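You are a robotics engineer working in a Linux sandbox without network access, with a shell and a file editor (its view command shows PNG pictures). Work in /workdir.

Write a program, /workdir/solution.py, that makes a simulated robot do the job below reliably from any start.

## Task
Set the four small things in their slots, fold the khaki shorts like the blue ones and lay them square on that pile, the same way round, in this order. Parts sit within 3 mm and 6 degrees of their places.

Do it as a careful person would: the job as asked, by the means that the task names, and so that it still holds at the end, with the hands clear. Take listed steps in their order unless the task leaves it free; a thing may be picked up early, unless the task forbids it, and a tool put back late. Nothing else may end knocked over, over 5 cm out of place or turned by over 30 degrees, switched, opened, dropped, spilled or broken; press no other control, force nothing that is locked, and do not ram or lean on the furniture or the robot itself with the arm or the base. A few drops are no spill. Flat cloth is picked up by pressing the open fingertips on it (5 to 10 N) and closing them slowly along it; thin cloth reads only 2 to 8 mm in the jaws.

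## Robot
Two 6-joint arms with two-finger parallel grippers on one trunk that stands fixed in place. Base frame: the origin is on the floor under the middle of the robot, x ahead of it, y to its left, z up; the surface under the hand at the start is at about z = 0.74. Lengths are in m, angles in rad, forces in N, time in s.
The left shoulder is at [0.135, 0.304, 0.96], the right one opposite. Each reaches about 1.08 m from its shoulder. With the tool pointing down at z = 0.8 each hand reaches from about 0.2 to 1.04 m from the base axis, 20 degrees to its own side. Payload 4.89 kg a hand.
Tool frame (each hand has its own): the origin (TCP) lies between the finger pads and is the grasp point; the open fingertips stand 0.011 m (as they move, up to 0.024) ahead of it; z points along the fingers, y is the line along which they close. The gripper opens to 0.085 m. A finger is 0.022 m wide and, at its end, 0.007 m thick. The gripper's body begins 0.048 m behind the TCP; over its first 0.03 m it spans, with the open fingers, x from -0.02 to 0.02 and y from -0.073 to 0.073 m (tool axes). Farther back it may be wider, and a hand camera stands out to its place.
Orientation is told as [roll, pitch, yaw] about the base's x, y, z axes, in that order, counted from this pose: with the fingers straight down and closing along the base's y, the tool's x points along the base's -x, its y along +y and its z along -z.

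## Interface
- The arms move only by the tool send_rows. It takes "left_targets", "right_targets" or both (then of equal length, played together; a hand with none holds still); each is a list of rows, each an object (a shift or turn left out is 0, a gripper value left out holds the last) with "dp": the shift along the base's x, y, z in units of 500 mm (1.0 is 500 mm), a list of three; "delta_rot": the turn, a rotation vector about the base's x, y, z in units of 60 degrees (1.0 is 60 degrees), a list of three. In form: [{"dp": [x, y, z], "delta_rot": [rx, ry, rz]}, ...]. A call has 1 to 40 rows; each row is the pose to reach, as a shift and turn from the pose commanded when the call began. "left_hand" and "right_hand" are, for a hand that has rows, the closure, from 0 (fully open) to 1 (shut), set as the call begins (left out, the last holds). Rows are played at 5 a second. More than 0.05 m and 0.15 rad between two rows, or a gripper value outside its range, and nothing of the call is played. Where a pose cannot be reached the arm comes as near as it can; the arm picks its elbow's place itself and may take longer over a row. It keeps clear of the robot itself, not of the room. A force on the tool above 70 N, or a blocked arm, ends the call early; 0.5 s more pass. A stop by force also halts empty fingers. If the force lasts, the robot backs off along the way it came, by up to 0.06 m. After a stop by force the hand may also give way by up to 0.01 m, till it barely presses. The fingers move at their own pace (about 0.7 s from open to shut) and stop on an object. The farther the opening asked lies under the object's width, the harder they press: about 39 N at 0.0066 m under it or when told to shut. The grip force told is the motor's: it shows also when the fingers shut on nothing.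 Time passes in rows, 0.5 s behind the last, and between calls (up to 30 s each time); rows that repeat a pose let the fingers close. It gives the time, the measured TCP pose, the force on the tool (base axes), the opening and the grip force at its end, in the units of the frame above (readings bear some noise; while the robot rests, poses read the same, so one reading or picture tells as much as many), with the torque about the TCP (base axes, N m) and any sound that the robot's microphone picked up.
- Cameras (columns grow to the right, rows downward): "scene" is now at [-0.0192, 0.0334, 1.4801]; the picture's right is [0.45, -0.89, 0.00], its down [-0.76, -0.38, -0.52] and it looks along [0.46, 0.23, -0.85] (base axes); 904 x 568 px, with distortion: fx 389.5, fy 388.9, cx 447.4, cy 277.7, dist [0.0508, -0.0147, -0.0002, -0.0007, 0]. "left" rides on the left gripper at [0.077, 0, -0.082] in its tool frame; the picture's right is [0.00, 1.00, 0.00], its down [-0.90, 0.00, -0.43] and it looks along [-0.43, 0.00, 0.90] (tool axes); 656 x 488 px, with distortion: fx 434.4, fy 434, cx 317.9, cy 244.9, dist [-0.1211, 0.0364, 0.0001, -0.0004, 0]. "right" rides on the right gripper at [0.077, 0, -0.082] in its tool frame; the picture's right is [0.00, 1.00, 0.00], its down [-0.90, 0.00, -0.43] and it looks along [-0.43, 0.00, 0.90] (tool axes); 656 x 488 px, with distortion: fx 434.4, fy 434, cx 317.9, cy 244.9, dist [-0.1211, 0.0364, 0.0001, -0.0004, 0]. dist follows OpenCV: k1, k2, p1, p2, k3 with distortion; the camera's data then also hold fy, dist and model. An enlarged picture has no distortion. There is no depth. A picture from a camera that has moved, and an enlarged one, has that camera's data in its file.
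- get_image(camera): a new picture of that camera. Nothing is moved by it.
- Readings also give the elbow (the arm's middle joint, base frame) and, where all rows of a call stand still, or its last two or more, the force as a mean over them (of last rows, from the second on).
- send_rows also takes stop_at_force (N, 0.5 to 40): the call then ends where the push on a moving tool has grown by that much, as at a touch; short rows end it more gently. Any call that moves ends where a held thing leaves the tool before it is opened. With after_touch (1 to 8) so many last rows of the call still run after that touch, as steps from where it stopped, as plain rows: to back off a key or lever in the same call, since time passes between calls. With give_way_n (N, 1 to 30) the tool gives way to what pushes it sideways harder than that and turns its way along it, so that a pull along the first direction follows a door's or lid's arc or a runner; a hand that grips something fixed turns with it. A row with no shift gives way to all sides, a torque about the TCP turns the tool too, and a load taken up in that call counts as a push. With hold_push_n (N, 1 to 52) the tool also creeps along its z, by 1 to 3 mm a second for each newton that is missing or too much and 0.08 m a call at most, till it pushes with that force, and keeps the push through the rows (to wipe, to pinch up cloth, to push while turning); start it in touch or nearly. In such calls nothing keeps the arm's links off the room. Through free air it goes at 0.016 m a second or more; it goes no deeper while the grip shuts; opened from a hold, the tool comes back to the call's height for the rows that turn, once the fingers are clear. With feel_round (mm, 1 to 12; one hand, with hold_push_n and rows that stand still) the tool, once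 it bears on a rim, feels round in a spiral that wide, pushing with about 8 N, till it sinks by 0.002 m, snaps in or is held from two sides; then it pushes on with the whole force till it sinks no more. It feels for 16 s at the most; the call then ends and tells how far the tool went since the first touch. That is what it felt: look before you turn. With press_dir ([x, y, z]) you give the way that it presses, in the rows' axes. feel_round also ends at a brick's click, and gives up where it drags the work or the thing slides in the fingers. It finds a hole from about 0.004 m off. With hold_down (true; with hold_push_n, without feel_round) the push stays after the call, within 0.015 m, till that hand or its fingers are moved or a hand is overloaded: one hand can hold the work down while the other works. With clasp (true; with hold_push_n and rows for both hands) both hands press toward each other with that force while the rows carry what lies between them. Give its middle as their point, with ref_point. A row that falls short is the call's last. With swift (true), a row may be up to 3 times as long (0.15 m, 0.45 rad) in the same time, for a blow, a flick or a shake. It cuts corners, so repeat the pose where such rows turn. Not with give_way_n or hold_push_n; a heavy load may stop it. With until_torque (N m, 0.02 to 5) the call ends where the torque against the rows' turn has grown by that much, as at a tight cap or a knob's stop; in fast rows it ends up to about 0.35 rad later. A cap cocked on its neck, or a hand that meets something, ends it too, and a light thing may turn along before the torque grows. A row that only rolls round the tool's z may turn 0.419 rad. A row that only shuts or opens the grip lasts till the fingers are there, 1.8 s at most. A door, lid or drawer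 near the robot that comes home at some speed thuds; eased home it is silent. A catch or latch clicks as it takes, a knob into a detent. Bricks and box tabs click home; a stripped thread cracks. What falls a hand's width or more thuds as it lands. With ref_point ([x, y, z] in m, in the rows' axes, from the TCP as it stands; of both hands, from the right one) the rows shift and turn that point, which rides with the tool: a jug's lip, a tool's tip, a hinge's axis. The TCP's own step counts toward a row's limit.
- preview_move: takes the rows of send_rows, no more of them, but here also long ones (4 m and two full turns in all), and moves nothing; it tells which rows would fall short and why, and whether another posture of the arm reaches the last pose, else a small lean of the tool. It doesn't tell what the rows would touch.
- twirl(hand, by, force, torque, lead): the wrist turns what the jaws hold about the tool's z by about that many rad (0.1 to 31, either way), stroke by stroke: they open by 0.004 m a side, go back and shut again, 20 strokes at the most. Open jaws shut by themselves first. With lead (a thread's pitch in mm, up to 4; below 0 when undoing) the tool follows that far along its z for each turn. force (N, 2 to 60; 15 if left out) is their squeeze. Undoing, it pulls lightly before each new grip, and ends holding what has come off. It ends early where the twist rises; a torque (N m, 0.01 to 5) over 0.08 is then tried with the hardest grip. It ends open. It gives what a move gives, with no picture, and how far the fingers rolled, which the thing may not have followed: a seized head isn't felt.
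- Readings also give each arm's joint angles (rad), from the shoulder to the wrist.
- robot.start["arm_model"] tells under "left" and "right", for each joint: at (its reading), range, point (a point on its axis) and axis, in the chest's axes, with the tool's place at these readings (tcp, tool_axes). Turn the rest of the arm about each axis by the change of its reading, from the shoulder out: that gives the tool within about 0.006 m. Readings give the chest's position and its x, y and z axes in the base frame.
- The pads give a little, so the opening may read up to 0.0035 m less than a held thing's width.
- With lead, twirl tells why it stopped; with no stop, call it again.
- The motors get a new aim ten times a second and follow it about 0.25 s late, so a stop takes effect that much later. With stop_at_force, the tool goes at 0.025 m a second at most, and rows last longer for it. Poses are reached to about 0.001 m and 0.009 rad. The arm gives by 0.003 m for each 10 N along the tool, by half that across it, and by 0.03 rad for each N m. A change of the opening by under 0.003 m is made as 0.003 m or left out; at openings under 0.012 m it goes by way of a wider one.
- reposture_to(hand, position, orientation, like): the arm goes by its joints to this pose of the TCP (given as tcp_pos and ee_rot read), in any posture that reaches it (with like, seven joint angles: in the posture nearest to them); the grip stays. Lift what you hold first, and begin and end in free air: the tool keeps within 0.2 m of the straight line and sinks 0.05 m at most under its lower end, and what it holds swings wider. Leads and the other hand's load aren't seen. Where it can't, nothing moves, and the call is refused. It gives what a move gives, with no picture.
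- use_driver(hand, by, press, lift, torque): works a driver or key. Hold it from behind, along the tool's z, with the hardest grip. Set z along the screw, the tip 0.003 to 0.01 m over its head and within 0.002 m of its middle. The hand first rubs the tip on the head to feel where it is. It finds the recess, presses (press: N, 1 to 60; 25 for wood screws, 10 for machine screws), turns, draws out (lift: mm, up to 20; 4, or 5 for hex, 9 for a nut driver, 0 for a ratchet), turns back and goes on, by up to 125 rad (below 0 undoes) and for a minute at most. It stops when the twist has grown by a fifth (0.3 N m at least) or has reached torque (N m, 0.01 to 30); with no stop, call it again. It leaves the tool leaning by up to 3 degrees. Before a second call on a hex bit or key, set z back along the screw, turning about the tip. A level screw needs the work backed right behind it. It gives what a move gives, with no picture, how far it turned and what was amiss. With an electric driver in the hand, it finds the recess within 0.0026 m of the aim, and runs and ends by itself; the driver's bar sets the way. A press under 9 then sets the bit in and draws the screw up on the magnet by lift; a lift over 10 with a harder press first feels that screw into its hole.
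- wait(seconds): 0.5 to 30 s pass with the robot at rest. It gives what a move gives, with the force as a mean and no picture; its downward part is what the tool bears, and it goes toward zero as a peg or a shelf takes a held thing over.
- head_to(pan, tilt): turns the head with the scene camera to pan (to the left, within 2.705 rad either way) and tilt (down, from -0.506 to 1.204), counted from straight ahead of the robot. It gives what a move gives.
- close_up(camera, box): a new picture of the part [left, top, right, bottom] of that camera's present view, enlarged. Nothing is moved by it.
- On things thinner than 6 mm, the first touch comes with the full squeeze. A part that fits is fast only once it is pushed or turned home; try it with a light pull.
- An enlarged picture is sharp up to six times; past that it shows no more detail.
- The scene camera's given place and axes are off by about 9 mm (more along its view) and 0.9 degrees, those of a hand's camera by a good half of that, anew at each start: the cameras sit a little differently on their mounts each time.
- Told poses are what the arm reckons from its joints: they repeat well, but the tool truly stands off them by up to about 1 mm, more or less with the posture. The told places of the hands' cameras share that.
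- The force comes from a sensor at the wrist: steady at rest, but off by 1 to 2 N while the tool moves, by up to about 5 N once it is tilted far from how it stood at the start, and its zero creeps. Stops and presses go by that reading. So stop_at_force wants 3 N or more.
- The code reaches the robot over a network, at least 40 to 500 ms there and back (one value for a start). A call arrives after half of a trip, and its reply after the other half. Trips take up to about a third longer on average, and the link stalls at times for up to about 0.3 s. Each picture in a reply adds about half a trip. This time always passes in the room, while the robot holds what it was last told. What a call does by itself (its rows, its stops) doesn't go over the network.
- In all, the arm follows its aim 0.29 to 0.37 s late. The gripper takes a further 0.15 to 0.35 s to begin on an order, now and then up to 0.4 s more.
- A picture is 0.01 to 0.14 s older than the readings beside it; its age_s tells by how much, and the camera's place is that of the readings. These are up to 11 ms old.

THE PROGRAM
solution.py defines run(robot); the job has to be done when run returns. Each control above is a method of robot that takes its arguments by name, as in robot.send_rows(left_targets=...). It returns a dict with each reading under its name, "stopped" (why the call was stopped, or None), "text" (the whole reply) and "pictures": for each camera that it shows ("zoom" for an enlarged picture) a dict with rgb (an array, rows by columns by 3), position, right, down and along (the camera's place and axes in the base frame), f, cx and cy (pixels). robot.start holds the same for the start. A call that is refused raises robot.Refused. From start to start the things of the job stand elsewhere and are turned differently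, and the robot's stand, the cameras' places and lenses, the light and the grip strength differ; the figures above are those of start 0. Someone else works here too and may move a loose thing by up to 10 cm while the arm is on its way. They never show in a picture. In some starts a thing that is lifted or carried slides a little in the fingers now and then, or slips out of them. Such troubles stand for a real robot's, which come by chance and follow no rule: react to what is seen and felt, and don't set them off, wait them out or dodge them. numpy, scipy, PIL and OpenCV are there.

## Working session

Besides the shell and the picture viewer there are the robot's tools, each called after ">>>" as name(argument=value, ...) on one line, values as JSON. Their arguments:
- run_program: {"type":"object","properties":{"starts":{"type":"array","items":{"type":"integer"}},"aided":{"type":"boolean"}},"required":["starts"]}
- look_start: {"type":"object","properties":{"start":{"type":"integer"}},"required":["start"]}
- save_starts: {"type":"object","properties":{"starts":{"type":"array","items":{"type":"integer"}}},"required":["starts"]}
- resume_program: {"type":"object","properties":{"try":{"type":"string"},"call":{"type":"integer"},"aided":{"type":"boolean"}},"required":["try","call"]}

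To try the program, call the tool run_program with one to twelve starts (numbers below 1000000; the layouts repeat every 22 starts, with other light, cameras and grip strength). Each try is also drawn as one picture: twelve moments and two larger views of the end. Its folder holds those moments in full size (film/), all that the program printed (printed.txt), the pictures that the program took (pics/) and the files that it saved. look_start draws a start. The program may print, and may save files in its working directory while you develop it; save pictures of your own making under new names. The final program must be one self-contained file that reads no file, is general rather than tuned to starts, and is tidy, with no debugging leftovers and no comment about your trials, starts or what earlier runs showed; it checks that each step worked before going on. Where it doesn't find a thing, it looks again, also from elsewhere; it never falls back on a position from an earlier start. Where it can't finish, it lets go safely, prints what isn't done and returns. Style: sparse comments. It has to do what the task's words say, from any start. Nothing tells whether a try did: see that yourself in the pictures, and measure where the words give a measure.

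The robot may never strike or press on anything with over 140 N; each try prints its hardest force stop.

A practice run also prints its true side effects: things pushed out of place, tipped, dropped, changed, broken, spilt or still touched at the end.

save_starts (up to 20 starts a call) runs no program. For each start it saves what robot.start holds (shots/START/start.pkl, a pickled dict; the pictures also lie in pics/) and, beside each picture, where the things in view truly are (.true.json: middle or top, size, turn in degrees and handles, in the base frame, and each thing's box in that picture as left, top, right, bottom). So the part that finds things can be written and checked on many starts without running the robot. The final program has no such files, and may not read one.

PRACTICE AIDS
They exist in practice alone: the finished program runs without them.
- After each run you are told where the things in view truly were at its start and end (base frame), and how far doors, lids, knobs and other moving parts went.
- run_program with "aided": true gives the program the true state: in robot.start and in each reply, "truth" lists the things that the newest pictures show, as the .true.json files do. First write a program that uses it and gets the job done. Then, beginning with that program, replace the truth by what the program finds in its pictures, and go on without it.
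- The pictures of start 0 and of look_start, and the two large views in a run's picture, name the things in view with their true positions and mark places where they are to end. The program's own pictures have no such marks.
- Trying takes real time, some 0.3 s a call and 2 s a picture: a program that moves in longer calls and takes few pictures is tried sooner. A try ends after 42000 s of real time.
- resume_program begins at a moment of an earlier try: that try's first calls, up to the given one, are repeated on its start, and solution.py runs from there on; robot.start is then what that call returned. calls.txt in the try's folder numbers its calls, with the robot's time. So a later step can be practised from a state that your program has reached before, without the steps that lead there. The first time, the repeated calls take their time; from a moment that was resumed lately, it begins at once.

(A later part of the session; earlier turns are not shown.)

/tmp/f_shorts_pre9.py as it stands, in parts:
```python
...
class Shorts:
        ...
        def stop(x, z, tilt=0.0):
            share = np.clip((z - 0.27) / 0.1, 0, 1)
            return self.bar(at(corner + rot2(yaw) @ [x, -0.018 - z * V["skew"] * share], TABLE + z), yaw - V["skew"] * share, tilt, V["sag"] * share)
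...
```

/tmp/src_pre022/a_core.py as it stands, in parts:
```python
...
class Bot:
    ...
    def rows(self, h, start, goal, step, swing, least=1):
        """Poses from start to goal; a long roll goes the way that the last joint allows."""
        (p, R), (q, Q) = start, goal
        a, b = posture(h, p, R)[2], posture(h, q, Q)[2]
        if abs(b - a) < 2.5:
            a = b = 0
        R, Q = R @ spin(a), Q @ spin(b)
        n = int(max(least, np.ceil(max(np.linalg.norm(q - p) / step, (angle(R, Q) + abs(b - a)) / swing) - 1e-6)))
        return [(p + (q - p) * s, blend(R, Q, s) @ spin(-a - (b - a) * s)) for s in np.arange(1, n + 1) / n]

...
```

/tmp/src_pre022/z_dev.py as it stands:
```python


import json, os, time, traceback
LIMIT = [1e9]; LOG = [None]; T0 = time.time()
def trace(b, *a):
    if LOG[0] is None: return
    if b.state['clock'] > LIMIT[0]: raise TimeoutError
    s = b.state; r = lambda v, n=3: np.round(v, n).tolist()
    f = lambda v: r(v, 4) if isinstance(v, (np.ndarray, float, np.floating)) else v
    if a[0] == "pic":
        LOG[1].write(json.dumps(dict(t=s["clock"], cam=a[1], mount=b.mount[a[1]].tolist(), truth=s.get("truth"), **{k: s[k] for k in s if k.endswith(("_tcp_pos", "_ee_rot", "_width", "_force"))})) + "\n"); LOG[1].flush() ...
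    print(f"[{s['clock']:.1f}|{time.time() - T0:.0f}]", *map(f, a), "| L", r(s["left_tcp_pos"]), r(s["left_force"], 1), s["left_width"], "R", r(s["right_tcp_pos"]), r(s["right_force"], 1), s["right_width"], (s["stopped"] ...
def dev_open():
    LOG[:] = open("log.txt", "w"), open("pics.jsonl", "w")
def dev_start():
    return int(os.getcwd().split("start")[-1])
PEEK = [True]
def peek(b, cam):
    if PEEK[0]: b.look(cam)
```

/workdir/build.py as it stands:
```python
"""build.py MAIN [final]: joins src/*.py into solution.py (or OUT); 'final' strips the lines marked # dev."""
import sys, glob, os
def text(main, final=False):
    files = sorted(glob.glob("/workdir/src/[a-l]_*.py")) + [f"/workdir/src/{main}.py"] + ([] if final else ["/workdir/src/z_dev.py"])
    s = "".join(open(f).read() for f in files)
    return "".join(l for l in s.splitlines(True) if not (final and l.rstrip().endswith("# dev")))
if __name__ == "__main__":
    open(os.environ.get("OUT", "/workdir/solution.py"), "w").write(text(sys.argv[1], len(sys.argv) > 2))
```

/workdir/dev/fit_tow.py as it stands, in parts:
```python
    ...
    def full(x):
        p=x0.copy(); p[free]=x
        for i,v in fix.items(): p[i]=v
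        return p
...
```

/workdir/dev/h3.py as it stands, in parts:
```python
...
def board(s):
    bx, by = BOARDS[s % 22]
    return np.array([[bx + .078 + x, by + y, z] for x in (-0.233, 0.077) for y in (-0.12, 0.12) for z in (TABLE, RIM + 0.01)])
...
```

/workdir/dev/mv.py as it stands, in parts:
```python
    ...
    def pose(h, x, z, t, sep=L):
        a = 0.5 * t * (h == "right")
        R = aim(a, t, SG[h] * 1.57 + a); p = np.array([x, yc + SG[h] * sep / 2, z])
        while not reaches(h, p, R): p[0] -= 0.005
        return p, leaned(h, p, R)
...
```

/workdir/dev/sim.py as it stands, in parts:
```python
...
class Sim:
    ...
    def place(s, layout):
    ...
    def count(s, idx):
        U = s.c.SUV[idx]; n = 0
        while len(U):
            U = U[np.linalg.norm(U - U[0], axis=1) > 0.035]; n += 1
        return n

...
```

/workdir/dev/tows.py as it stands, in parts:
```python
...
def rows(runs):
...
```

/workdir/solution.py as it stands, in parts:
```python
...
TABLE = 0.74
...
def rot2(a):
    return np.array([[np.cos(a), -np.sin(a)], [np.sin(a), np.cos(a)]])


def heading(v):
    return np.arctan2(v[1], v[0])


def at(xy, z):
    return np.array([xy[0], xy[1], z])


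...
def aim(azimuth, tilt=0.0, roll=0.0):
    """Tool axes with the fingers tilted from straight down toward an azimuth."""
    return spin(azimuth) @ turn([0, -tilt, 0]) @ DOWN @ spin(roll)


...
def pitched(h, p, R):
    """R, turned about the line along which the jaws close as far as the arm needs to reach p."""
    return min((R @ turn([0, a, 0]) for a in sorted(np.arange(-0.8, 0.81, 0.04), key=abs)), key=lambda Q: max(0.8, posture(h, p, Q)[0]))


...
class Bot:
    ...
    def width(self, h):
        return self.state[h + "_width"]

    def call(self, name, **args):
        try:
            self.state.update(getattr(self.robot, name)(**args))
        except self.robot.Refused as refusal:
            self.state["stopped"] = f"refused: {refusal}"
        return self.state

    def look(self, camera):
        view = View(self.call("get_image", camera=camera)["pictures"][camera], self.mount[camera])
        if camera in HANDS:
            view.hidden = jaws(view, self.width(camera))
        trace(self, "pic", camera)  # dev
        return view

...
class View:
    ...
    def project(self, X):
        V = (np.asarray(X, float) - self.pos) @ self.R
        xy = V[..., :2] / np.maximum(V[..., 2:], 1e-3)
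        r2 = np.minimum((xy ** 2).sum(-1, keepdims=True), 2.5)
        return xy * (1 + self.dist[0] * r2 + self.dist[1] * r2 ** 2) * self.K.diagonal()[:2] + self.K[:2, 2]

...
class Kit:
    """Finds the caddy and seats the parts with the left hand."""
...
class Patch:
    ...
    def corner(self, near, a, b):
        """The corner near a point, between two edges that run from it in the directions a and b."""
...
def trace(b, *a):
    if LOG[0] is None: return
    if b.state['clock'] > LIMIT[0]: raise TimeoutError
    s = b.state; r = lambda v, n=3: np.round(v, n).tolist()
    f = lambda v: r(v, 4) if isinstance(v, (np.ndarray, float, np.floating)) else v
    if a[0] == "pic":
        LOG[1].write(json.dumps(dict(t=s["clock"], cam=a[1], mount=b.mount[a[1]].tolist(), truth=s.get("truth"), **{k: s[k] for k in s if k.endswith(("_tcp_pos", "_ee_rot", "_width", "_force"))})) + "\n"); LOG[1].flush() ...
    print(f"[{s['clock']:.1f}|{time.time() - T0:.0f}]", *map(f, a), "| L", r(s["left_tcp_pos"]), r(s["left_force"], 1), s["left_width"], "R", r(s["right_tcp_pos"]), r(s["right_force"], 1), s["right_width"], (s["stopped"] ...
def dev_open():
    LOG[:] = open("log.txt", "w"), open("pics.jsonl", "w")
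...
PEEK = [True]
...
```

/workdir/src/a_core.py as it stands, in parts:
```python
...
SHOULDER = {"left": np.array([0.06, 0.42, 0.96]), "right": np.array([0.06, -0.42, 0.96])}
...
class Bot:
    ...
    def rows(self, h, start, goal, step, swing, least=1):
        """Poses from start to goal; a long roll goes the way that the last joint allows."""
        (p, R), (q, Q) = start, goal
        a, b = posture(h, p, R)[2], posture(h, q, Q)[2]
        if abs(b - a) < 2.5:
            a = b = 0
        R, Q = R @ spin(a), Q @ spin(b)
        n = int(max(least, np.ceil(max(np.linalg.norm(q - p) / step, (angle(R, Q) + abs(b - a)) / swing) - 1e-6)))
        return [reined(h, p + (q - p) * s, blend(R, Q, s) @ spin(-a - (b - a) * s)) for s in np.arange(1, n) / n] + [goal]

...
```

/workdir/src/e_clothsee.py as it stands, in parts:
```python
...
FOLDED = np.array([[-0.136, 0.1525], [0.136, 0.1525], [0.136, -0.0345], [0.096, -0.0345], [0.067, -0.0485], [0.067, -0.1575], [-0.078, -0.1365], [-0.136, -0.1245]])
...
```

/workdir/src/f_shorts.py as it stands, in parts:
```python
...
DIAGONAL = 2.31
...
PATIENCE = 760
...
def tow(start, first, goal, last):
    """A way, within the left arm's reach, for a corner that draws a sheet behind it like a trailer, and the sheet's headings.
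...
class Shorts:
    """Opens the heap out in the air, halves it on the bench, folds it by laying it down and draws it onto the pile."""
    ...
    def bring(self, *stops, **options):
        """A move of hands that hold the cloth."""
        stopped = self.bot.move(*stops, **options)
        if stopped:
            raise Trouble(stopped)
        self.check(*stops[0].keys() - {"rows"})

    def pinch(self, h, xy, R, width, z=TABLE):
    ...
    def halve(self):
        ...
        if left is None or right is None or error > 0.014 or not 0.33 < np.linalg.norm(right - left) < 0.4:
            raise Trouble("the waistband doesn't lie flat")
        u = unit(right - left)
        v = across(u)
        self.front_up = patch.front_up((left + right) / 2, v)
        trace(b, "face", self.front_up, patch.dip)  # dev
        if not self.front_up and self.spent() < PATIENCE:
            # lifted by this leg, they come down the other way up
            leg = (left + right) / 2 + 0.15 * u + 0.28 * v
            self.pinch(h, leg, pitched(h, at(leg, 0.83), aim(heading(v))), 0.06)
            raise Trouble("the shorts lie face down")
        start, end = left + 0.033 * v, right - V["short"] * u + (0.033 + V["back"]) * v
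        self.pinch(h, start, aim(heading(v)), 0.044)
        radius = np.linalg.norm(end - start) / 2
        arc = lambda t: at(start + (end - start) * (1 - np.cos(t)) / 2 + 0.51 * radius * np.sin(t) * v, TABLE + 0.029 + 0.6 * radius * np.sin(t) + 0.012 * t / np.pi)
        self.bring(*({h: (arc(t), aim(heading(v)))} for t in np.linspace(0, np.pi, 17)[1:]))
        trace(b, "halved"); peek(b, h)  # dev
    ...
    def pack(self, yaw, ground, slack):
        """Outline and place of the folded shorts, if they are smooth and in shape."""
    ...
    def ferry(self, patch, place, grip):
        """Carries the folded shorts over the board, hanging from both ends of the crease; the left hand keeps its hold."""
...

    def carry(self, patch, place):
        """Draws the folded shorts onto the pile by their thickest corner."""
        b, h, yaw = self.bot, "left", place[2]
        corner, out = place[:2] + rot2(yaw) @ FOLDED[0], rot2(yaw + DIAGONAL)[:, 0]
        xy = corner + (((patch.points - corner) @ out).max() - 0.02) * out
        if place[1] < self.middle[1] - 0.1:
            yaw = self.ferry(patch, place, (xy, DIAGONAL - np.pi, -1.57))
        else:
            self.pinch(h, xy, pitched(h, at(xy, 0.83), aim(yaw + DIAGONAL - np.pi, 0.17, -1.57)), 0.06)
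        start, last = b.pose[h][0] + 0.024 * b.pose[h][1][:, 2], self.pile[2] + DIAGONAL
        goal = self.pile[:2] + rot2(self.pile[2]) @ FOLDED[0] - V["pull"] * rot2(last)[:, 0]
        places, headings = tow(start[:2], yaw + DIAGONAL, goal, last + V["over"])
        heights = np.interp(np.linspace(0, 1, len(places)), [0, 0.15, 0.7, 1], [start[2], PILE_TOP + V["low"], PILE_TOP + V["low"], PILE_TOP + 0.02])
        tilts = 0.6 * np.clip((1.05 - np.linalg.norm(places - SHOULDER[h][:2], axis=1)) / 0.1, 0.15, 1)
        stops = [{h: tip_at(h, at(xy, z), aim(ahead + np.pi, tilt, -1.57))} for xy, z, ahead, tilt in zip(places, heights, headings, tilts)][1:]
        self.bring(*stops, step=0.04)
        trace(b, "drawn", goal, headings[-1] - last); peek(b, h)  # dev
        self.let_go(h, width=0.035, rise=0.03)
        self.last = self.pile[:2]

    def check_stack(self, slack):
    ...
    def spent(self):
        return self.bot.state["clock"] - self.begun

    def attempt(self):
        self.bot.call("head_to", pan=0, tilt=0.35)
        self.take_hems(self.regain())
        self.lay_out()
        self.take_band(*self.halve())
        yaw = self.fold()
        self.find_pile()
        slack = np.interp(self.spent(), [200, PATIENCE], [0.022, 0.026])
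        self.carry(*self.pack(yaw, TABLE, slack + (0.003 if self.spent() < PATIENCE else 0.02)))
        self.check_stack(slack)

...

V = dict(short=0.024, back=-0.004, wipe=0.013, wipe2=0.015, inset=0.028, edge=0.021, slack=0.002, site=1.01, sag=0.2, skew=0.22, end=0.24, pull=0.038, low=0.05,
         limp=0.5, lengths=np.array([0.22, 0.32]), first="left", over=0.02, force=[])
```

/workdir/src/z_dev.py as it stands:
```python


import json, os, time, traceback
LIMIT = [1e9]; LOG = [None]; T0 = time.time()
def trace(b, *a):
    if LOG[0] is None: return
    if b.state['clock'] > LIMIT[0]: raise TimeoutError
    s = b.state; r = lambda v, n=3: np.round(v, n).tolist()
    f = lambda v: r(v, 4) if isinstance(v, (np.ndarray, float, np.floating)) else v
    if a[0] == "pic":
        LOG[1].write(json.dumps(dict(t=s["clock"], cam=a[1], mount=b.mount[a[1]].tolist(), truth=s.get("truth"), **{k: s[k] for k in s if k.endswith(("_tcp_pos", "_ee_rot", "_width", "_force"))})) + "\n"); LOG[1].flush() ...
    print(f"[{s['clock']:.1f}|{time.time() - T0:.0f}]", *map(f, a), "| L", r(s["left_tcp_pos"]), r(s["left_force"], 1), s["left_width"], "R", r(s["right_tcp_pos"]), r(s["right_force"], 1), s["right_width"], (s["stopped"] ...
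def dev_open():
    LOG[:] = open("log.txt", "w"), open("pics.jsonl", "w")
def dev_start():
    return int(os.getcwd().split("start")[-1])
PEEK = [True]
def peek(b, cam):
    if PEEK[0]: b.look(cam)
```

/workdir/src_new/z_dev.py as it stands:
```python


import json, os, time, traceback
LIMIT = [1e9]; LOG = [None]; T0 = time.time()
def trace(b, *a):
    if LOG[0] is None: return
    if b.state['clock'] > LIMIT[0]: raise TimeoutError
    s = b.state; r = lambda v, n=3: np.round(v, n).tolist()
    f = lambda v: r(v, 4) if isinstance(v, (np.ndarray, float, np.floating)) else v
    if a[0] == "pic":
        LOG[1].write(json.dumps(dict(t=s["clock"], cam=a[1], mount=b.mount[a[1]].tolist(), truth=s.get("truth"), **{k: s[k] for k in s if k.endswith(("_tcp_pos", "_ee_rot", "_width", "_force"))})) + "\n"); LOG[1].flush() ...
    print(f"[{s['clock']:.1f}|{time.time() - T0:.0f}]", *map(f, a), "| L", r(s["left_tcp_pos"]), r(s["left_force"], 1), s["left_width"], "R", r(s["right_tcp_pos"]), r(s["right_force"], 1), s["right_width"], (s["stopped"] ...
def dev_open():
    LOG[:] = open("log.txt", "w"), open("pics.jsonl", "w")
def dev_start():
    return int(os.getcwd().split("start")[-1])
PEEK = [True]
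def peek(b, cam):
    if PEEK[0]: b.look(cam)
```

```bash
cd /workdir; python3 - <<'E'
def sub(path, a, b, n=1):
    s=open(path).read(); assert s.count(a)>=1, (path,a); assert n==0 or s.count(a)==n,(a,s.count(a)); open(path,"w").write(s.replace(a,b))
F="src/f_shorts.py"
sub(F,"0.15 * u + 0.28 * v","0.17 * u + 0.24 * v")
sub(F,'''    def carry(self, patch, place):
        """Draws the folded shorts onto the pile by their thickest corner."""
        b, h, yaw = self.bot, "left", place[2]''','''    def take_corner(self, patch, place):
        """Gets the folded shorts' thickest corner into the left hand, on the pile's side of the board. Returns their heading."""
        h, yaw = "left", place[2]''')
sub(F,'''            yaw = self.ferry(patch, place, (xy, DIAGONAL - np.pi, -1.57))
        else:
            self.pinch(h, xy, pitched(h, at(xy, 0.83), aim(yaw + DIAGONAL - np.pi, 0.17, -1.57)), 0.06)
        start, last''','''            return self.ferry(patch, place, (xy, DIAGONAL - np.pi, -1.57))
        self.pinch(h, xy, pitched(h, at(xy, 0.83), aim(yaw + DIAGONAL - np.pi, 0.17, -1.57)), 0.06)
        return yaw

    def draw(self, yaw):
        """Draws the folded shorts onto the pile by that corner."""
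        b, h = self.bot, "left"
        start, last''')
sub(F,"self.carry(*self.pack(yaw, TABLE, slack + (0.003 if self.spent() < PATIENCE else 0.02)))","self.draw(self.take_corner(*self.pack(yaw, TABLE, slack + (0.003 if self.spent() < PATIENCE else 0.02))))")
E
cat > src/m_tow.py <<'E'


def slabs(b):
    T = sorted([t for t in b.state.get("truth") or [] if "folded" in t["name"]], key=lambda t: -t.get("middle", t.get("centre"))[2])
    return [np.round(np.r_[1000 * np.array(t.get("middle", t.get("centre"))), t.get("turn", t.get("yaw"))], 1).tolist() for t in T]


def run(robot):
    dev_open()
    b = Bot(robot)
    b.mount["left"] = np.array([-0.0017, 0.0037, -0.0061, 0.0037, 0.0069, -0.0013])
    kit = Kit(b); kit.caddy = np.array([0.5723, 0.1302, 0.0003]); kit.edge = -0.272
    s = Shorts(b, kit); s.pile = np.array([0.5448, 0.999, -0.1218])
    b.call("head_to", pan=0.95, tilt=0.62)
    b.look("scene"); print("start", slabs(b), b.pose["left"][0].round(3), b.width("left"))
    plain = s.bring
    def chunked(*stops, **o):
        cuts = [0] + CUTS + [len(stops)]
        for i, j in zip(cuts, cuts[1:]):
            plain(*stops[i:j], **o)
            v = b.look("scene"); p = b.pose["left"][0]
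            print(j, ((p[:2] - s.pile[:2]) @ rot2(s.pile[2])).round(3), p[2].round(3), b.state["left_force"], slabs(b))
            c = v.project(at(s.pile[:2] + [0.05, -0.1], 0.77)); b.call("close_up", camera="scene", box=[int(c[0] - 130), int(c[1] - 85), int(c[0] + 130), int(c[1] + 85)])
    s.bring = chunked
    try:
        s.draw(-0.8284)
        s.check_stack(0.03)
    except Trouble as t:
        print(t)
    print("end", slabs(b))
    print(*[l.split("| L")[0] for l in open("log.txt") if "pack" in l or "edges" in l or "STOP" in l or "ASTRAY" in l], sep="\n")


CUTS = [9, 12, 14, 16, 18, 20, 22]
E
grep -n "carry\|\.draw" dev/*.py src/m_*.py | head; python3 build.py m_tow; python3 -c "import ast;ast.parse(open('/workdir/solution.py').read())"; sed -n 186,194p runs/021_start194/calls.txt | cut -c1-160; cat dev/smoke.py | head -30
```

```text
dev/exp10.py:200:def carry(b, K0, yaw0, pile, pyaw, kind, lift):
dev/exp10.py:247:    carry(b, K, yaw, pile, pyaw, kkind, lift)
dev/exp9.py:187:def carry(b, cen0, yaw0, top0, pile, pyaw, tilt, swing):
dev/exp9.py:230:    carry(b, cen, cyaw, top, pile, pyaw, ctilt, swing)
dev/h3.py:21:    cv2.drawContours(im, cv2.findContours(np.uint8(m), cv2.RETR_LIST, cv2.CHAIN_APPROX_NONE)[0], -1, (0, 0, 255), 1)
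dev/s2.py:16:        sh.carry(patch,place); r=f"{fault:.3f} {sh.neat(.02)} {txt(score(s))}"
dev/s7.py:18:        sh.carry(patch,place); r=f"{fault:.3f} {sh.neat(.02)} {txt(score(s))}"
dev/sol.py:769:    return cv2.drawContours(piece, cv2.findContours(piece, cv2.RETR_EXTERNAL, cv2.CHAIN_APPROX_NONE)[0], -1, 1, -1)
dev/sol.py:1353:    def carry(self, patch, place):
dev/sol.py:1409:        self.carry(*self.pack(yaw, TABLE, slack + (0.003 if self.spent() < PATIENCE else 0.02)))
186 298.0 s get_image
187 302.1 s send_rows
188 304.3 s send_rows
189 304.5 s get_image
190 307.9 s send_rows
191 314.8 s send_rows
192 315.1 s get_image
193 318.3 s send_rows
194 319.4 s send_rows
"""smoke.py MAIN layout [final]: runs a main on the surrogate with the small parts stubbed"""
import sys, os, importlib, subprocess
os.environ["OMP_NUM_THREADS"] = os.environ["OPENBLAS_NUM_THREADS"] = "1"
main, layout = sys.argv[1], int(sys.argv[2]); d = f"/tmp/smoke/x_start{154+layout}"; os.makedirs(d, exist_ok=True)
subprocess.run(f"OUT={d}/smk.py python3 build.py {main} {' '.join(sys.argv[3:4])}", shell=True, cwd="/workdir"); os.chdir(d); sys.path[:0] = [d, "/workdir/dev"]
import numpy as np, smk
from sim import Sim, HEAPR, sheet
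from xs import PARS, score, txt
s = Sim(layout, 0, **PARS[1], res=(10, 12, 7)); bx, by = s.board
s.c.flat((bx - .15, by + .45), 0); s.c.v[:] = 0; s.calm = 40
def survey(k):
    k.caddy = np.array([bx + .078, by, 0]); k.edge = -.272; k.bot.move({h: smk.parked(h) for h in smk.HANDS}, **smk.FAST)
smk.PATIENCE = 200; smk.Patch.front_up = lambda p, *a: (setattr(p, "dip", 0), True)[1]; smk.Kit.survey = survey; smk.Kit.seat_all = lambda k: k.done.update(smk.PARTS); smk.Kit.verify = lambda k: None
smk.run(s); print(layout, round(s.t), txt(score(s)), len(s.short), s.short[:6])
if os.path.exists("log.txt"): print("".join(l[:110].split("| L")[0] + ("" if l.startswith("[") else "\n") for l in open("log.txt")))
```

>>> resume_program(try="021_start194", call=190, aided=true)

```text
start 194: the program ran to its end; ended at 335 s after 31 calls; force stops 0; side effects: none; picture: runs/022_start194/film.png
truly, at the start (base frame, m): sorting magnet middle [0.48, 0.025, 0.762], turned -84.0 degrees; yellow chalk middle [0.327, 0.138, 0.749], turned -90.0 degrees; insulating tape middle [0.341, 0.034, 0.758], turned 1.0 degrees; rubbing stone middle [0.406, 0.139, 0.762], turned 169.0 degrees; khaki work shorts middle [0.459, 0.604, 0.775], its own corners (two of the hem, then the upper outer ends) [[0.507, 0.59, 0.741], [0.5, 0.711, 0.741], [0.391, 0.72, 0.744], [0.367, 0.572, 0.743]], the middle of its top edge [0.438, 0.676, 0.741], 17% lying open; small board middle [0.495, 0.13, 0.746], turned -90.0 degrees; slotted caddy middle [0.573, 0.13, 0.759], turned -90.0 degrees
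truly, at the end (base frame, m): sorting magnet middle [0.541, 0.185, 0.77], turned -90.0 degrees; yellow chalk middle [0.541, 0.085, 0.769], turned -90.0 degrees; insulating tape middle [0.598, 0.18, 0.769], turned 125.0 degrees; rubbing stone middle [0.598, 0.085, 0.77], turned 90.0 degrees; khaki work shorts middle [0.527, 1.018, 0.781], its own corners (two of the hem, then the upper outer ends) [[0.59, 0.847, 0.781], [0.573, 0.843, 0.786], [0.672, 0.941, 0.774], [0.647, 0.949, 0.792]], the middle of its top edge [0.682, 1.124, 0.792], 30% lying open; folded work shorts middle [0.539, 1.002, 0.764], turned -96.0 degrees; folded work shorts middle [0.537, 1.005, 0.748], turned -98.0 degrees
start [] [0.841 0.43  0.772] 0.0073
9 [ 0.273 -0.215] 0.842 [1.9, -0.9, -0.9] [[546.0, 997.0, 764.0, -95.0], [538.0, 1004.0, 748.0, -98.0]]
12 [ 0.2   -0.138] 0.842 [2.0, -0.6, -1.1] [[546.0, 997.0, 764.0, -95.0], [538.0, 1004.0, 748.0, -98.0]]
14 [ 0.141 -0.098] 0.842 [2.1, -1.0, -0.5] [[546.0, 997.0, 764.0, -95.0], [538.0, 1004.0, 748.0, -98.0]]
16 [ 0.08  -0.062] 0.842 [2.1, -0.6, -0.9] [[546.0, 997.0, 764.0, -95.0], [538.0, 1004.0, 748.0, -98.0]]
18 [ 0.021 -0.023] 0.837 [2.4, -1.2, -0.8] [[546.0, 997.0, 764.0, -95.0], [538.0, 1004.0, 748.0, -98.0]]
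20 [-0.031  0.025] 0.828 [2.5, -1.3, -0.6] [[540.0, 1001.0, 764.0, -96.0], [538.0, 1004.0, 748.0, -98.0]]
22 [-0.078  0.077] 0.82 [2.7, -1.3, -0.4] [[539.0, 1002.0, 764.0, -96.0], [537.0, 1005.0, 748.0, -98.0]]
24 [-0.12   0.134] 0.812 [2.9, -1.8, 0.6] [[539.0, 1002.0, 764.0, -96.0], [537.0, 1005.0, 748.0, -98.0]]
end [[539.0, 1002.0, 764.0, -96.0], [537.0, 1005.0, 748.0, -98.0]]
[332.1|2756] ASTRAY 7 8 0.0083 s end (1 is at the shoulder); short by 0.019 m and 0.0 rad) right_tcp_pos: [0.4204, -0.5994, 1.1319] right_ee_rot: [0.005, 0.0, -0.298] right_force: [0.6, 0.1, -0.4] right_torque: [-0.02, 0.07, -0.01] 
[333.2|2758] ASTRAY 1 1 0.0196 s end (1 is at the shoulder); short by 0.019 m and 0.017 rad) right_tcp_pos: [0.4203, -0.5997, 1.1318] right_ee_rot: [0.005, 0.0, -0.298] right_force: [0.5, 0.0, -0.4] right_torque: [-0.01, 0.04, -0.0 
[334.9|2762] pack [0.5434, 0.9937, -0.1605] 0.003 [0.0097, -0.0151] 0.0057 -0.0144 0.0 False 
[334.9|2762] edges [-0.0025, 0.01, 0.0035, -0.0019] [-0.0014, -0.0053, -0.0387] 0.0
```

```bash
cd /workdir; ls runs/022_start194/pics | head -40; python3 - <<'E'
import cv2,glob,numpy as np
fs=sorted(glob.glob("/workdir/runs/022_start194/pics/*zoom*.png"))
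ims=[cv2.resize(cv2.imread(f),(600,392)) for f in fs[2:8]]
cv2.imwrite("/workdir/pics/m.png",np.vstack([np.hstack(ims[:3]),np.hstack(ims[3:])]))
E
grep -i "ASTRAY" runs/022_start194/log.txt | cut -c1-420
```

```text
229_scene.json
229_scene.png
231_scene.json
231_scene.png
232_zoom.json
232_zoom.png
234_scene.json
234_scene.png
235_zoom.json
235_zoom.png
237_scene.json
237_scene.png
238_zoom.json
238_zoom.png
240_scene.json
240_scene.png
241_zoom.json
241_zoom.png
243_scene.json
243_scene.png
244_zoom.json
244_zoom.png
246_scene.json
246_scene.png
247_zoom.json
247_zoom.png
249_scene.json
249_scene.png
250_zoom.json
250_zoom.png
252_scene.json
252_scene.png
253_zoom.json
253_zoom.png
254_left.json
254_left.png
258_left.json
258_left.png
[332.1|2756] ASTRAY 7 8 0.0083 s end (1 is at the shoulder); short by 0.019 m and 0.0 rad) right_tcp_pos: [0.4204, -0.5994, 1.1319] right_ee_rot: [0.005, 0.0, -0.298] right_force: [0.6, 0.1, -0.4] right_torque: [-0.02, 0.07, -0.01] | L [0.419, 1.168, 0.882] [1.6, 0.2, -0.2] 0.0352 R [0.42, -0.599, 1.132] [0.6, 0.1, -0.4] 0.0853 
[333.2|2758] ASTRAY 1 1 0.0196 s end (1 is at the shoulder); short by 0.019 m and 0.017 rad) right_tcp_pos: [0.4203, -0.5997, 1.1318] right_ee_rot: [0.005, 0.0, -0.298] right_force: [0.5, 0.0, -0.4] right_torque: [-0.01, 0.04, -0.0 | L [0.419, 1.168, 0.883] [1.5, -0.3, 0.1] 0.0352 R [0.42, -0.6, 1.132] [0.5, 0.0, -0.4] 0.0853 
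```

View /workdir/pics/m.png

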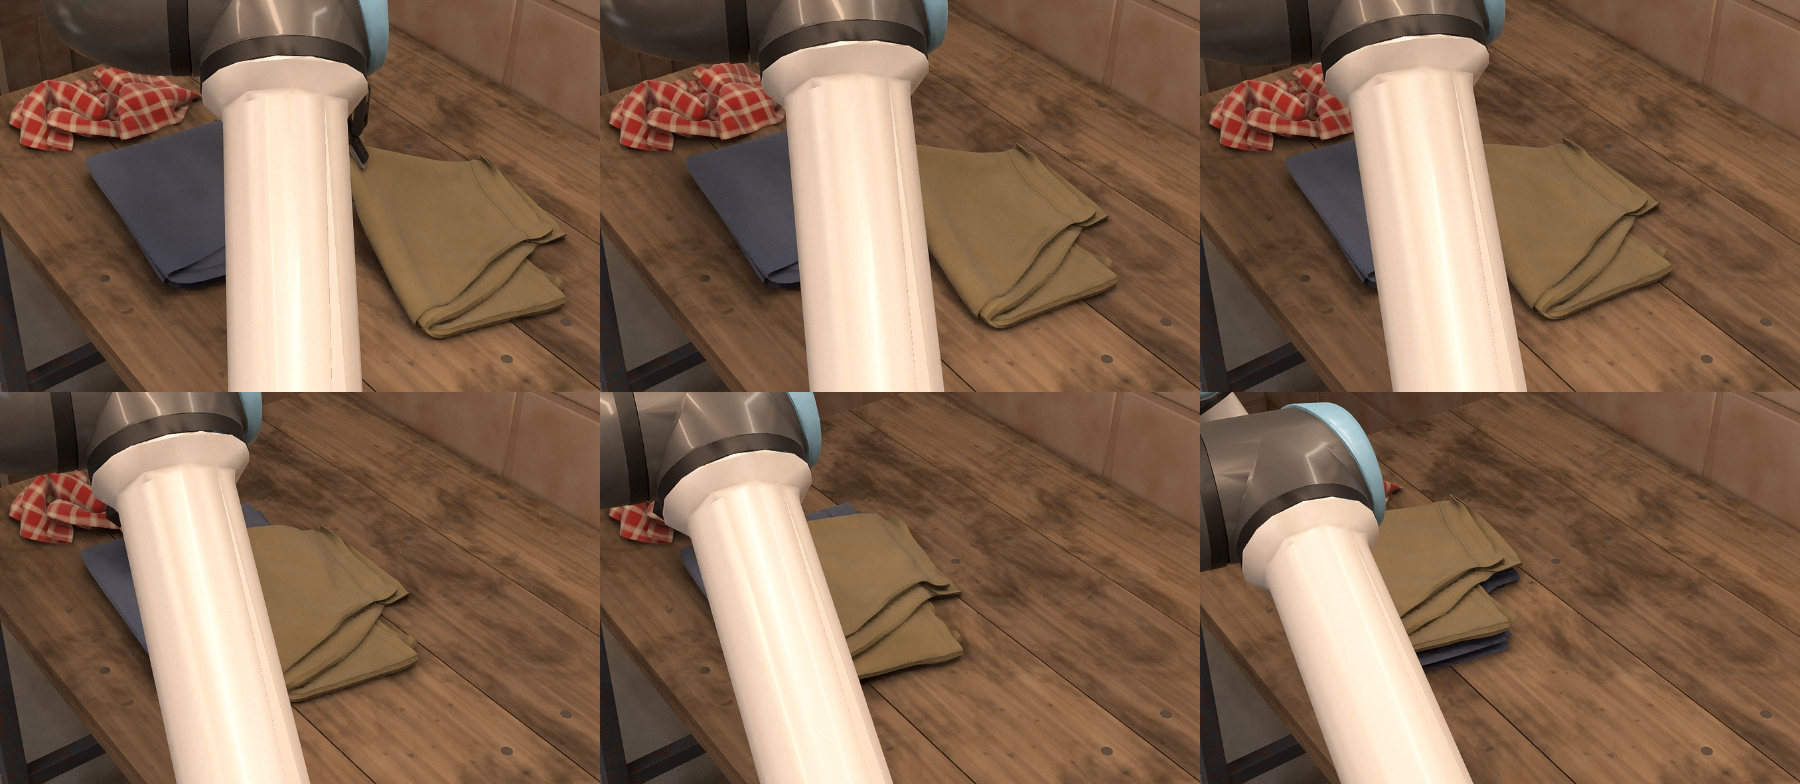

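```bash
cd /workdir; python3 - <<'E'
def sub(path, a, b, n=1):
    s=open(path).read(); assert s.count(a)>=1, (path,a); assert n==0 or s.count(a)==n,(a,s.count(a)); open(path,"w").write(s.replace(a,b))
F="src/f_shorts.py"; A="src/a_core.py"
sub(A,"for s in np.arange(1, n) / n] + [goal]","for s in np.arange(1, n + 1) / n]")
sub(F,'''        self.bring(*stops, step=0.04)
        trace(b, "drawn"''','''        for stop, xy in zip(stops, places[1:]):
            stop["rows"] = V["crawl"] if np.linalg.norm(xy - self.pile[:2]) < 0.24 else 1
        self.bring(*stops, step=0.04)
        trace(b, "drawn"''')
sub(F,"over=0.02,","over=0.06, crawl=3,")
s=open("src/m_tow.py").read()
i=s.index("    b.call(\"head_to\""); j=s.index("    try:")
s=s[:i]+"    PEEK[0] = False; V.update(EXP)\n"+s[j:]
s=s.replace("CUTS = [9, 12, 14, 16, 18, 20, 22]","EXP = dict()")
open("src/m_tow.py","w").write(s)
E
python3 build.py m_tow; python3 -c "import ast;ast.parse(open('/workdir/solution.py').read())"
```

```text
(no output)
```

>>> resume_program(try="021_start194", call=190, aided=true)

```text
start 194: the program ran to its end; ended at 327 s after 5 calls; force stops 0; side effects: none; picture: runs/023_start194/film.png
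truly, at the start (base frame, m): sorting magnet middle [0.48, 0.025, 0.762], turned -84.0 degrees; yellow chalk middle [0.327, 0.138, 0.749], turned -90.0 degrees; insulating tape middle [0.341, 0.034, 0.758], turned 1.0 degrees; rubbing stone middle [0.406, 0.139, 0.762], turned 169.0 degrees; khaki work shorts middle [0.459, 0.604, 0.775], its own corners (two of the hem, then the upper outer ends) [[0.507, 0.59, 0.741], [0.5, 0.711, 0.741], [0.391, 0.72, 0.744], [0.367, 0.572, 0.743]], the middle of its top edge [0.438, 0.676, 0.741], 17% lying open; small board middle [0.495, 0.13, 0.746], turned -90.0 degrees; slotted caddy middle [0.573, 0.13, 0.759], turned -90.0 degrees
truly, at the end (base frame, m): insulating tape middle [0.598, 0.18, 0.769], turned 125.0 degrees; khaki work shorts middle [0.532, 1.022, 0.781], its own corners (two of the hem, then the upper outer ends) [[0.603, 0.858, 0.782], [0.585, 0.85, 0.788], [0.68, 0.95, 0.775], [0.654, 0.957, 0.792]], the middle of its top edge [0.682, 1.133, 0.792], 30% lying open; folded work shorts middle [0.546, 0.997, 0.764], turned -95.0 degrees
end [[546.0, 997.0, 764.0, -95.0]]
[326.2|916] pack [0.5493, 0.9986, -0.1205] 0.0029 [0.0087, -0.0126] 0.0064 -0.0138 0.0 False 
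[326.2|916] edges [-0.002, 0.0122, 0.0068, -0.0005] [0.0045, -0.0004, 0.0013] 0.0
```

```bash
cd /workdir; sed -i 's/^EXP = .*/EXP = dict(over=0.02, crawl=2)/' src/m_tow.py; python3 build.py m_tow
```

```text
(no output)
```

>>> resume_program(try="021_start194", call=190, aided=true)

```text
start 194: the program ran to its end; ended at 324 s after 5 calls; force stops 0; side effects: none; picture: runs/024_start194/film.png
truly, at the start (base frame, m): sorting magnet middle [0.48, 0.025, 0.762], turned -84.0 degrees; yellow chalk middle [0.327, 0.138, 0.749], turned -90.0 degrees; insulating tape middle [0.341, 0.034, 0.758], turned 1.0 degrees; rubbing stone middle [0.406, 0.139, 0.762], turned 169.0 degrees; khaki work shorts middle [0.459, 0.604, 0.775], its own corners (two of the hem, then the upper outer ends) [[0.507, 0.59, 0.741], [0.5, 0.711, 0.741], [0.391, 0.72, 0.744], [0.367, 0.572, 0.743]], the middle of its top edge [0.438, 0.676, 0.741], 17% lying open; small board middle [0.495, 0.13, 0.746], turned -90.0 degrees; slotted caddy middle [0.573, 0.13, 0.759], turned -90.0 degrees
truly, at the end (base frame, m): insulating tape middle [0.598, 0.18, 0.769], turned 125.0 degrees; khaki work shorts middle [0.527, 1.018, 0.781], its own corners (two of the hem, then the upper outer ends) [[0.59, 0.848, 0.779], [0.573, 0.843, 0.786], [0.672, 0.94, 0.774], [0.646, 0.948, 0.791]], the middle of its top edge [0.682, 1.122, 0.791], 30% lying open; folded work shorts middle [0.535, 1.006, 0.764], turned -95.0 degrees; folded work shorts middle [0.533, 1.008, 0.748], turned -98.0 degrees
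end [[535.0, 1006.0, 764.0, -95.0], [533.0, 1008.0, 748.0, -98.0]]
[323.8|463] pack [0.5432, 0.993, -0.1615] 0.0029 [0.0082, -0.0164] 0.0054 -0.0126 0.0 False 
[323.8|463] edges [-0.0029, 0.0101, 0.0028, -0.0033] [-0.0016, -0.006, -0.0397] 0.0
```

```bash
cd /workdir; sed -i 's/^EXP = .*/EXP = dict(over=0.02, crawl=2, low=0.095)/' src/m_tow.py; python3 build.py m_tow
```

```text
(no output)
```

>>> resume_program(try="021_start194", call=190, aided=true)

```text
start 194: the program ran to its end; ended at 325 s after 5 calls; force stops 0; side effects: none; picture: runs/025_start194/film.png
truly, at the start (base frame, m): sorting magnet middle [0.48, 0.025, 0.762], turned -84.0 degrees; yellow chalk middle [0.327, 0.138, 0.749], turned -90.0 degrees; insulating tape middle [0.341, 0.034, 0.758], turned 1.0 degrees; rubbing stone middle [0.406, 0.139, 0.762], turned 169.0 degrees; khaki work shorts middle [0.459, 0.604, 0.775], its own corners (two of the hem, then the upper outer ends) [[0.507, 0.59, 0.741], [0.5, 0.711, 0.741], [0.391, 0.72, 0.744], [0.367, 0.572, 0.743]], the middle of its top edge [0.438, 0.676, 0.741], 17% lying open; small board middle [0.495, 0.13, 0.746], turned -90.0 degrees; slotted caddy middle [0.573, 0.13, 0.759], turned -90.0 degrees
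truly, at the end (base frame, m): insulating tape middle [0.598, 0.18, 0.769], turned 125.0 degrees; khaki work shorts middle [0.528, 1.018, 0.782], its own corners (two of the hem, then the upper outer ends) [[0.594, 0.851, 0.781], [0.576, 0.844, 0.787], [0.674, 0.941, 0.776], [0.649, 0.95, 0.793]], the middle of its top edge [0.681, 1.124, 0.792], 30% lying open; folded work shorts middle [0.546, 0.997, 0.764], turned -95.0 degrees; folded work shorts middle [0.538, 1.004, 0.748], turned -98.0 degrees
end [[546.0, 997.0, 764.0, -95.0], [538.0, 1004.0, 748.0, -98.0]]
[324.3|453] pack [0.5448, 0.994, -0.1547] 0.003 [0.0112, -0.0164] 0.0073 -0.0146 0.0 False 
[324.3|453] edges [-0.0029, 0.0123, 0.0044, -0.0012] [-0.0, -0.005, -0.0329] 0.0
```

```bash
cd /workdir; sed -i 's/low=0.05,/low=0.09,/' src/f_shorts.py; python3 build.py m_none; cd dev; head -12 real.py; python3 tows.py 020,021 | sed 's/over.*entry/entry/; s/ F \[.*//'
```

```text
"""View objects from saved pictures"""
import sys,os,re,json,subprocess,numpy as np,cv2
subprocess.run("OUT=dev/sol.py python3 build.py m_none", shell=True, cwd="/workdir"); sys.path.insert(0,"/workdir/dev")
import sol; from sol import *
from pk import find,pics
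from pile import lines,vec
def mk(f,p):
    c=json.load(open(f[:-4]+".json")); c["rgb"]=cv2.imread(f)[...,::-1]; v=View(c,np.array(p["mount"]))
    if p["cam"] in HANDS: v.hidden=jaws(v,p[p["cam"]+"_width"])
    return v
def view(run,s,spec):
    f,p=find(run,s,spec); return mk(f,p) if f else None
020 176   drag  0 entry [115. -62.] k 15 hd -0.26 course 0.22 yaw0 -0.80 end [-12.   5.  -4.]
020 177   drag  7 entry [137. -84.] k 14 hd -0.42 course 0.05 yaw0 -0.91 end [-1.  9.  3.]
020 178   drag 52 entry [ 121. -104.] k 14 hd -0.01 course 0.21 yaw0 -0.91 end [ 6. -4.  4.]
020 179   drag  0 entry [129. -79.] k 15 hd -0.44 course 0.03 yaw0 -0.84 end [-7. -8. -7.]
020 180 F drag  0 entry [  69. -139.] k 11 hd -1.00 course -0.87 yaw0 -0.62 end [-18. -34. -25.]
020 181 F drag  0 entry [  93. -135.] k 11 hd -0.88 course -0.61 yaw0 -0.81 end [-19.  -0. -11.]
020 186   drag  0 entry [ 133. -102.] k 15 hd -0.09 course 0.31 yaw0 -0.88 end [-5.  3. -2.]
020 188 F drag  0 entry [  84. -142.] k 11 hd -1.07 course -0.68 yaw0 -0.69 end [ 3. 12.  4.]
020 191 F drag  0 entry [ 105. -138.] k 10 hd -0.84 course -0.74 yaw0 -0.53 end [-11.  -4.  -3.]
020 192 F drag  0 entry [ 113. -133.] k 10 hd -0.78 course -0.54 yaw0 -0.72 end None
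020 195   drag  0 entry [ 126. -118.] k 13 hd 0.02 course 0.23 yaw0 -0.66 end [-12.  -1.  -5.]
021 180 F drag 35 entry [124. -72.] k 15 hd -0.46 course -0.05 yaw0 -0.62 end [ 7. 10.  8.]
021 181 F drag  0 entry [  81. -136.] k 11 hd -0.85 course -0.69 yaw0 -0.81 end [-12.  -9.  -7.]
021 183   drag  0 entry [126. -68.] k 15 hd -0.38 course 0.08 yaw0 -0.90 end [-4. -7. -7.]
021 184   drag  0 entry [123. -95.] k 15 hd -0.00 course 0.29 yaw0 -0.74 end [-14. -14. -10.]
021 185   drag  1 entry [ 138. -109.] k 15 hd -0.00 course 0.26 yaw0 -0.81 end [-7. -2. -4.]
021 189   drag 14 entry [139. -96.] k 15 hd -0.10 course 0.35 yaw0 -0.84 end [-11. -13. -10.]
021 190 F drag  0 entry [ 128. -100.] k 12 hd -0.70 course -0.21 yaw0 -0.77 end [-4. 13.  2.]
021 193   drag  0 entry [115. -57.] k 15 hd -0.19 course 0.29 yaw0 -0.84 end [ 4. -1.  3.]
021 194   drag 61 entry [118. -89.] k 15 hd -0.00 course 0.29 yaw0 -0.71 end [-5. -7. -5.]
```

```bash
cd /workdir/dev; cat > tows2.py <<'E'
"""planned tows for all recorded situations, in the base frame"""
from tows import *
import pickle
R=list(rows(["020","021"])); pickle.dump([{k:r[k] for k in ("run","s","pile","yaw","start","goal","ferry","end")} for r in R],open("/tmp/towcases.pkl","wb"))
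ims=[]
for r in R:
    pile=r["pile"]; last=pile[2]+DIAGONAL; pl,hd=tow(r["start"],r["yaw"]+DIAGONAL,r["goal"],last+V["over"])
    im=np.full((330,300,3),255,np.uint8); px=lambda xy:np.int32(np.c_[20+(pile[1]+.25-xy[:,1])*250,165-(xy[:,0]-pile[0]-.05)*250])
    cv2.polylines(im,[px(FOLDED@rot2(pile[2]).T+pile[:2])],True,(200,0,0),1); cv2.polylines(im,[px((FOLDED-FOLDED[0])@rot2(r["yaw"]).T+r["start"])],True,(0,150,0),1)
    cv2.polylines(im,[px(pl)],False,(0,0,255),2); a=np.linspace(-.3,1.5,40); cv2.polylines(im,[px(SHOULDER["left"][:2]+1.08*np.c_[np.cos(a),np.sin(a)])],False,(150,150,150),1)
    cv2.putText(im,"%s %s L%.2f e%.2f"%(r["run"],r["s"],np.linalg.norm(np.diff(pl,axis=0),axis=1).sum(),hd[-1]-last),(5,15),0,.5,(0,0,0)); ims.append(im)
ims+=[ims[0]*0+255]*(-len(ims)%5)
cv2.imwrite("/workdir/pics/m.png",np.vstack([np.hstack(ims[i:i+5]) for i in range(0,len(ims),5)]))
E
python3 tows2.py
```

```text
(no output)
```

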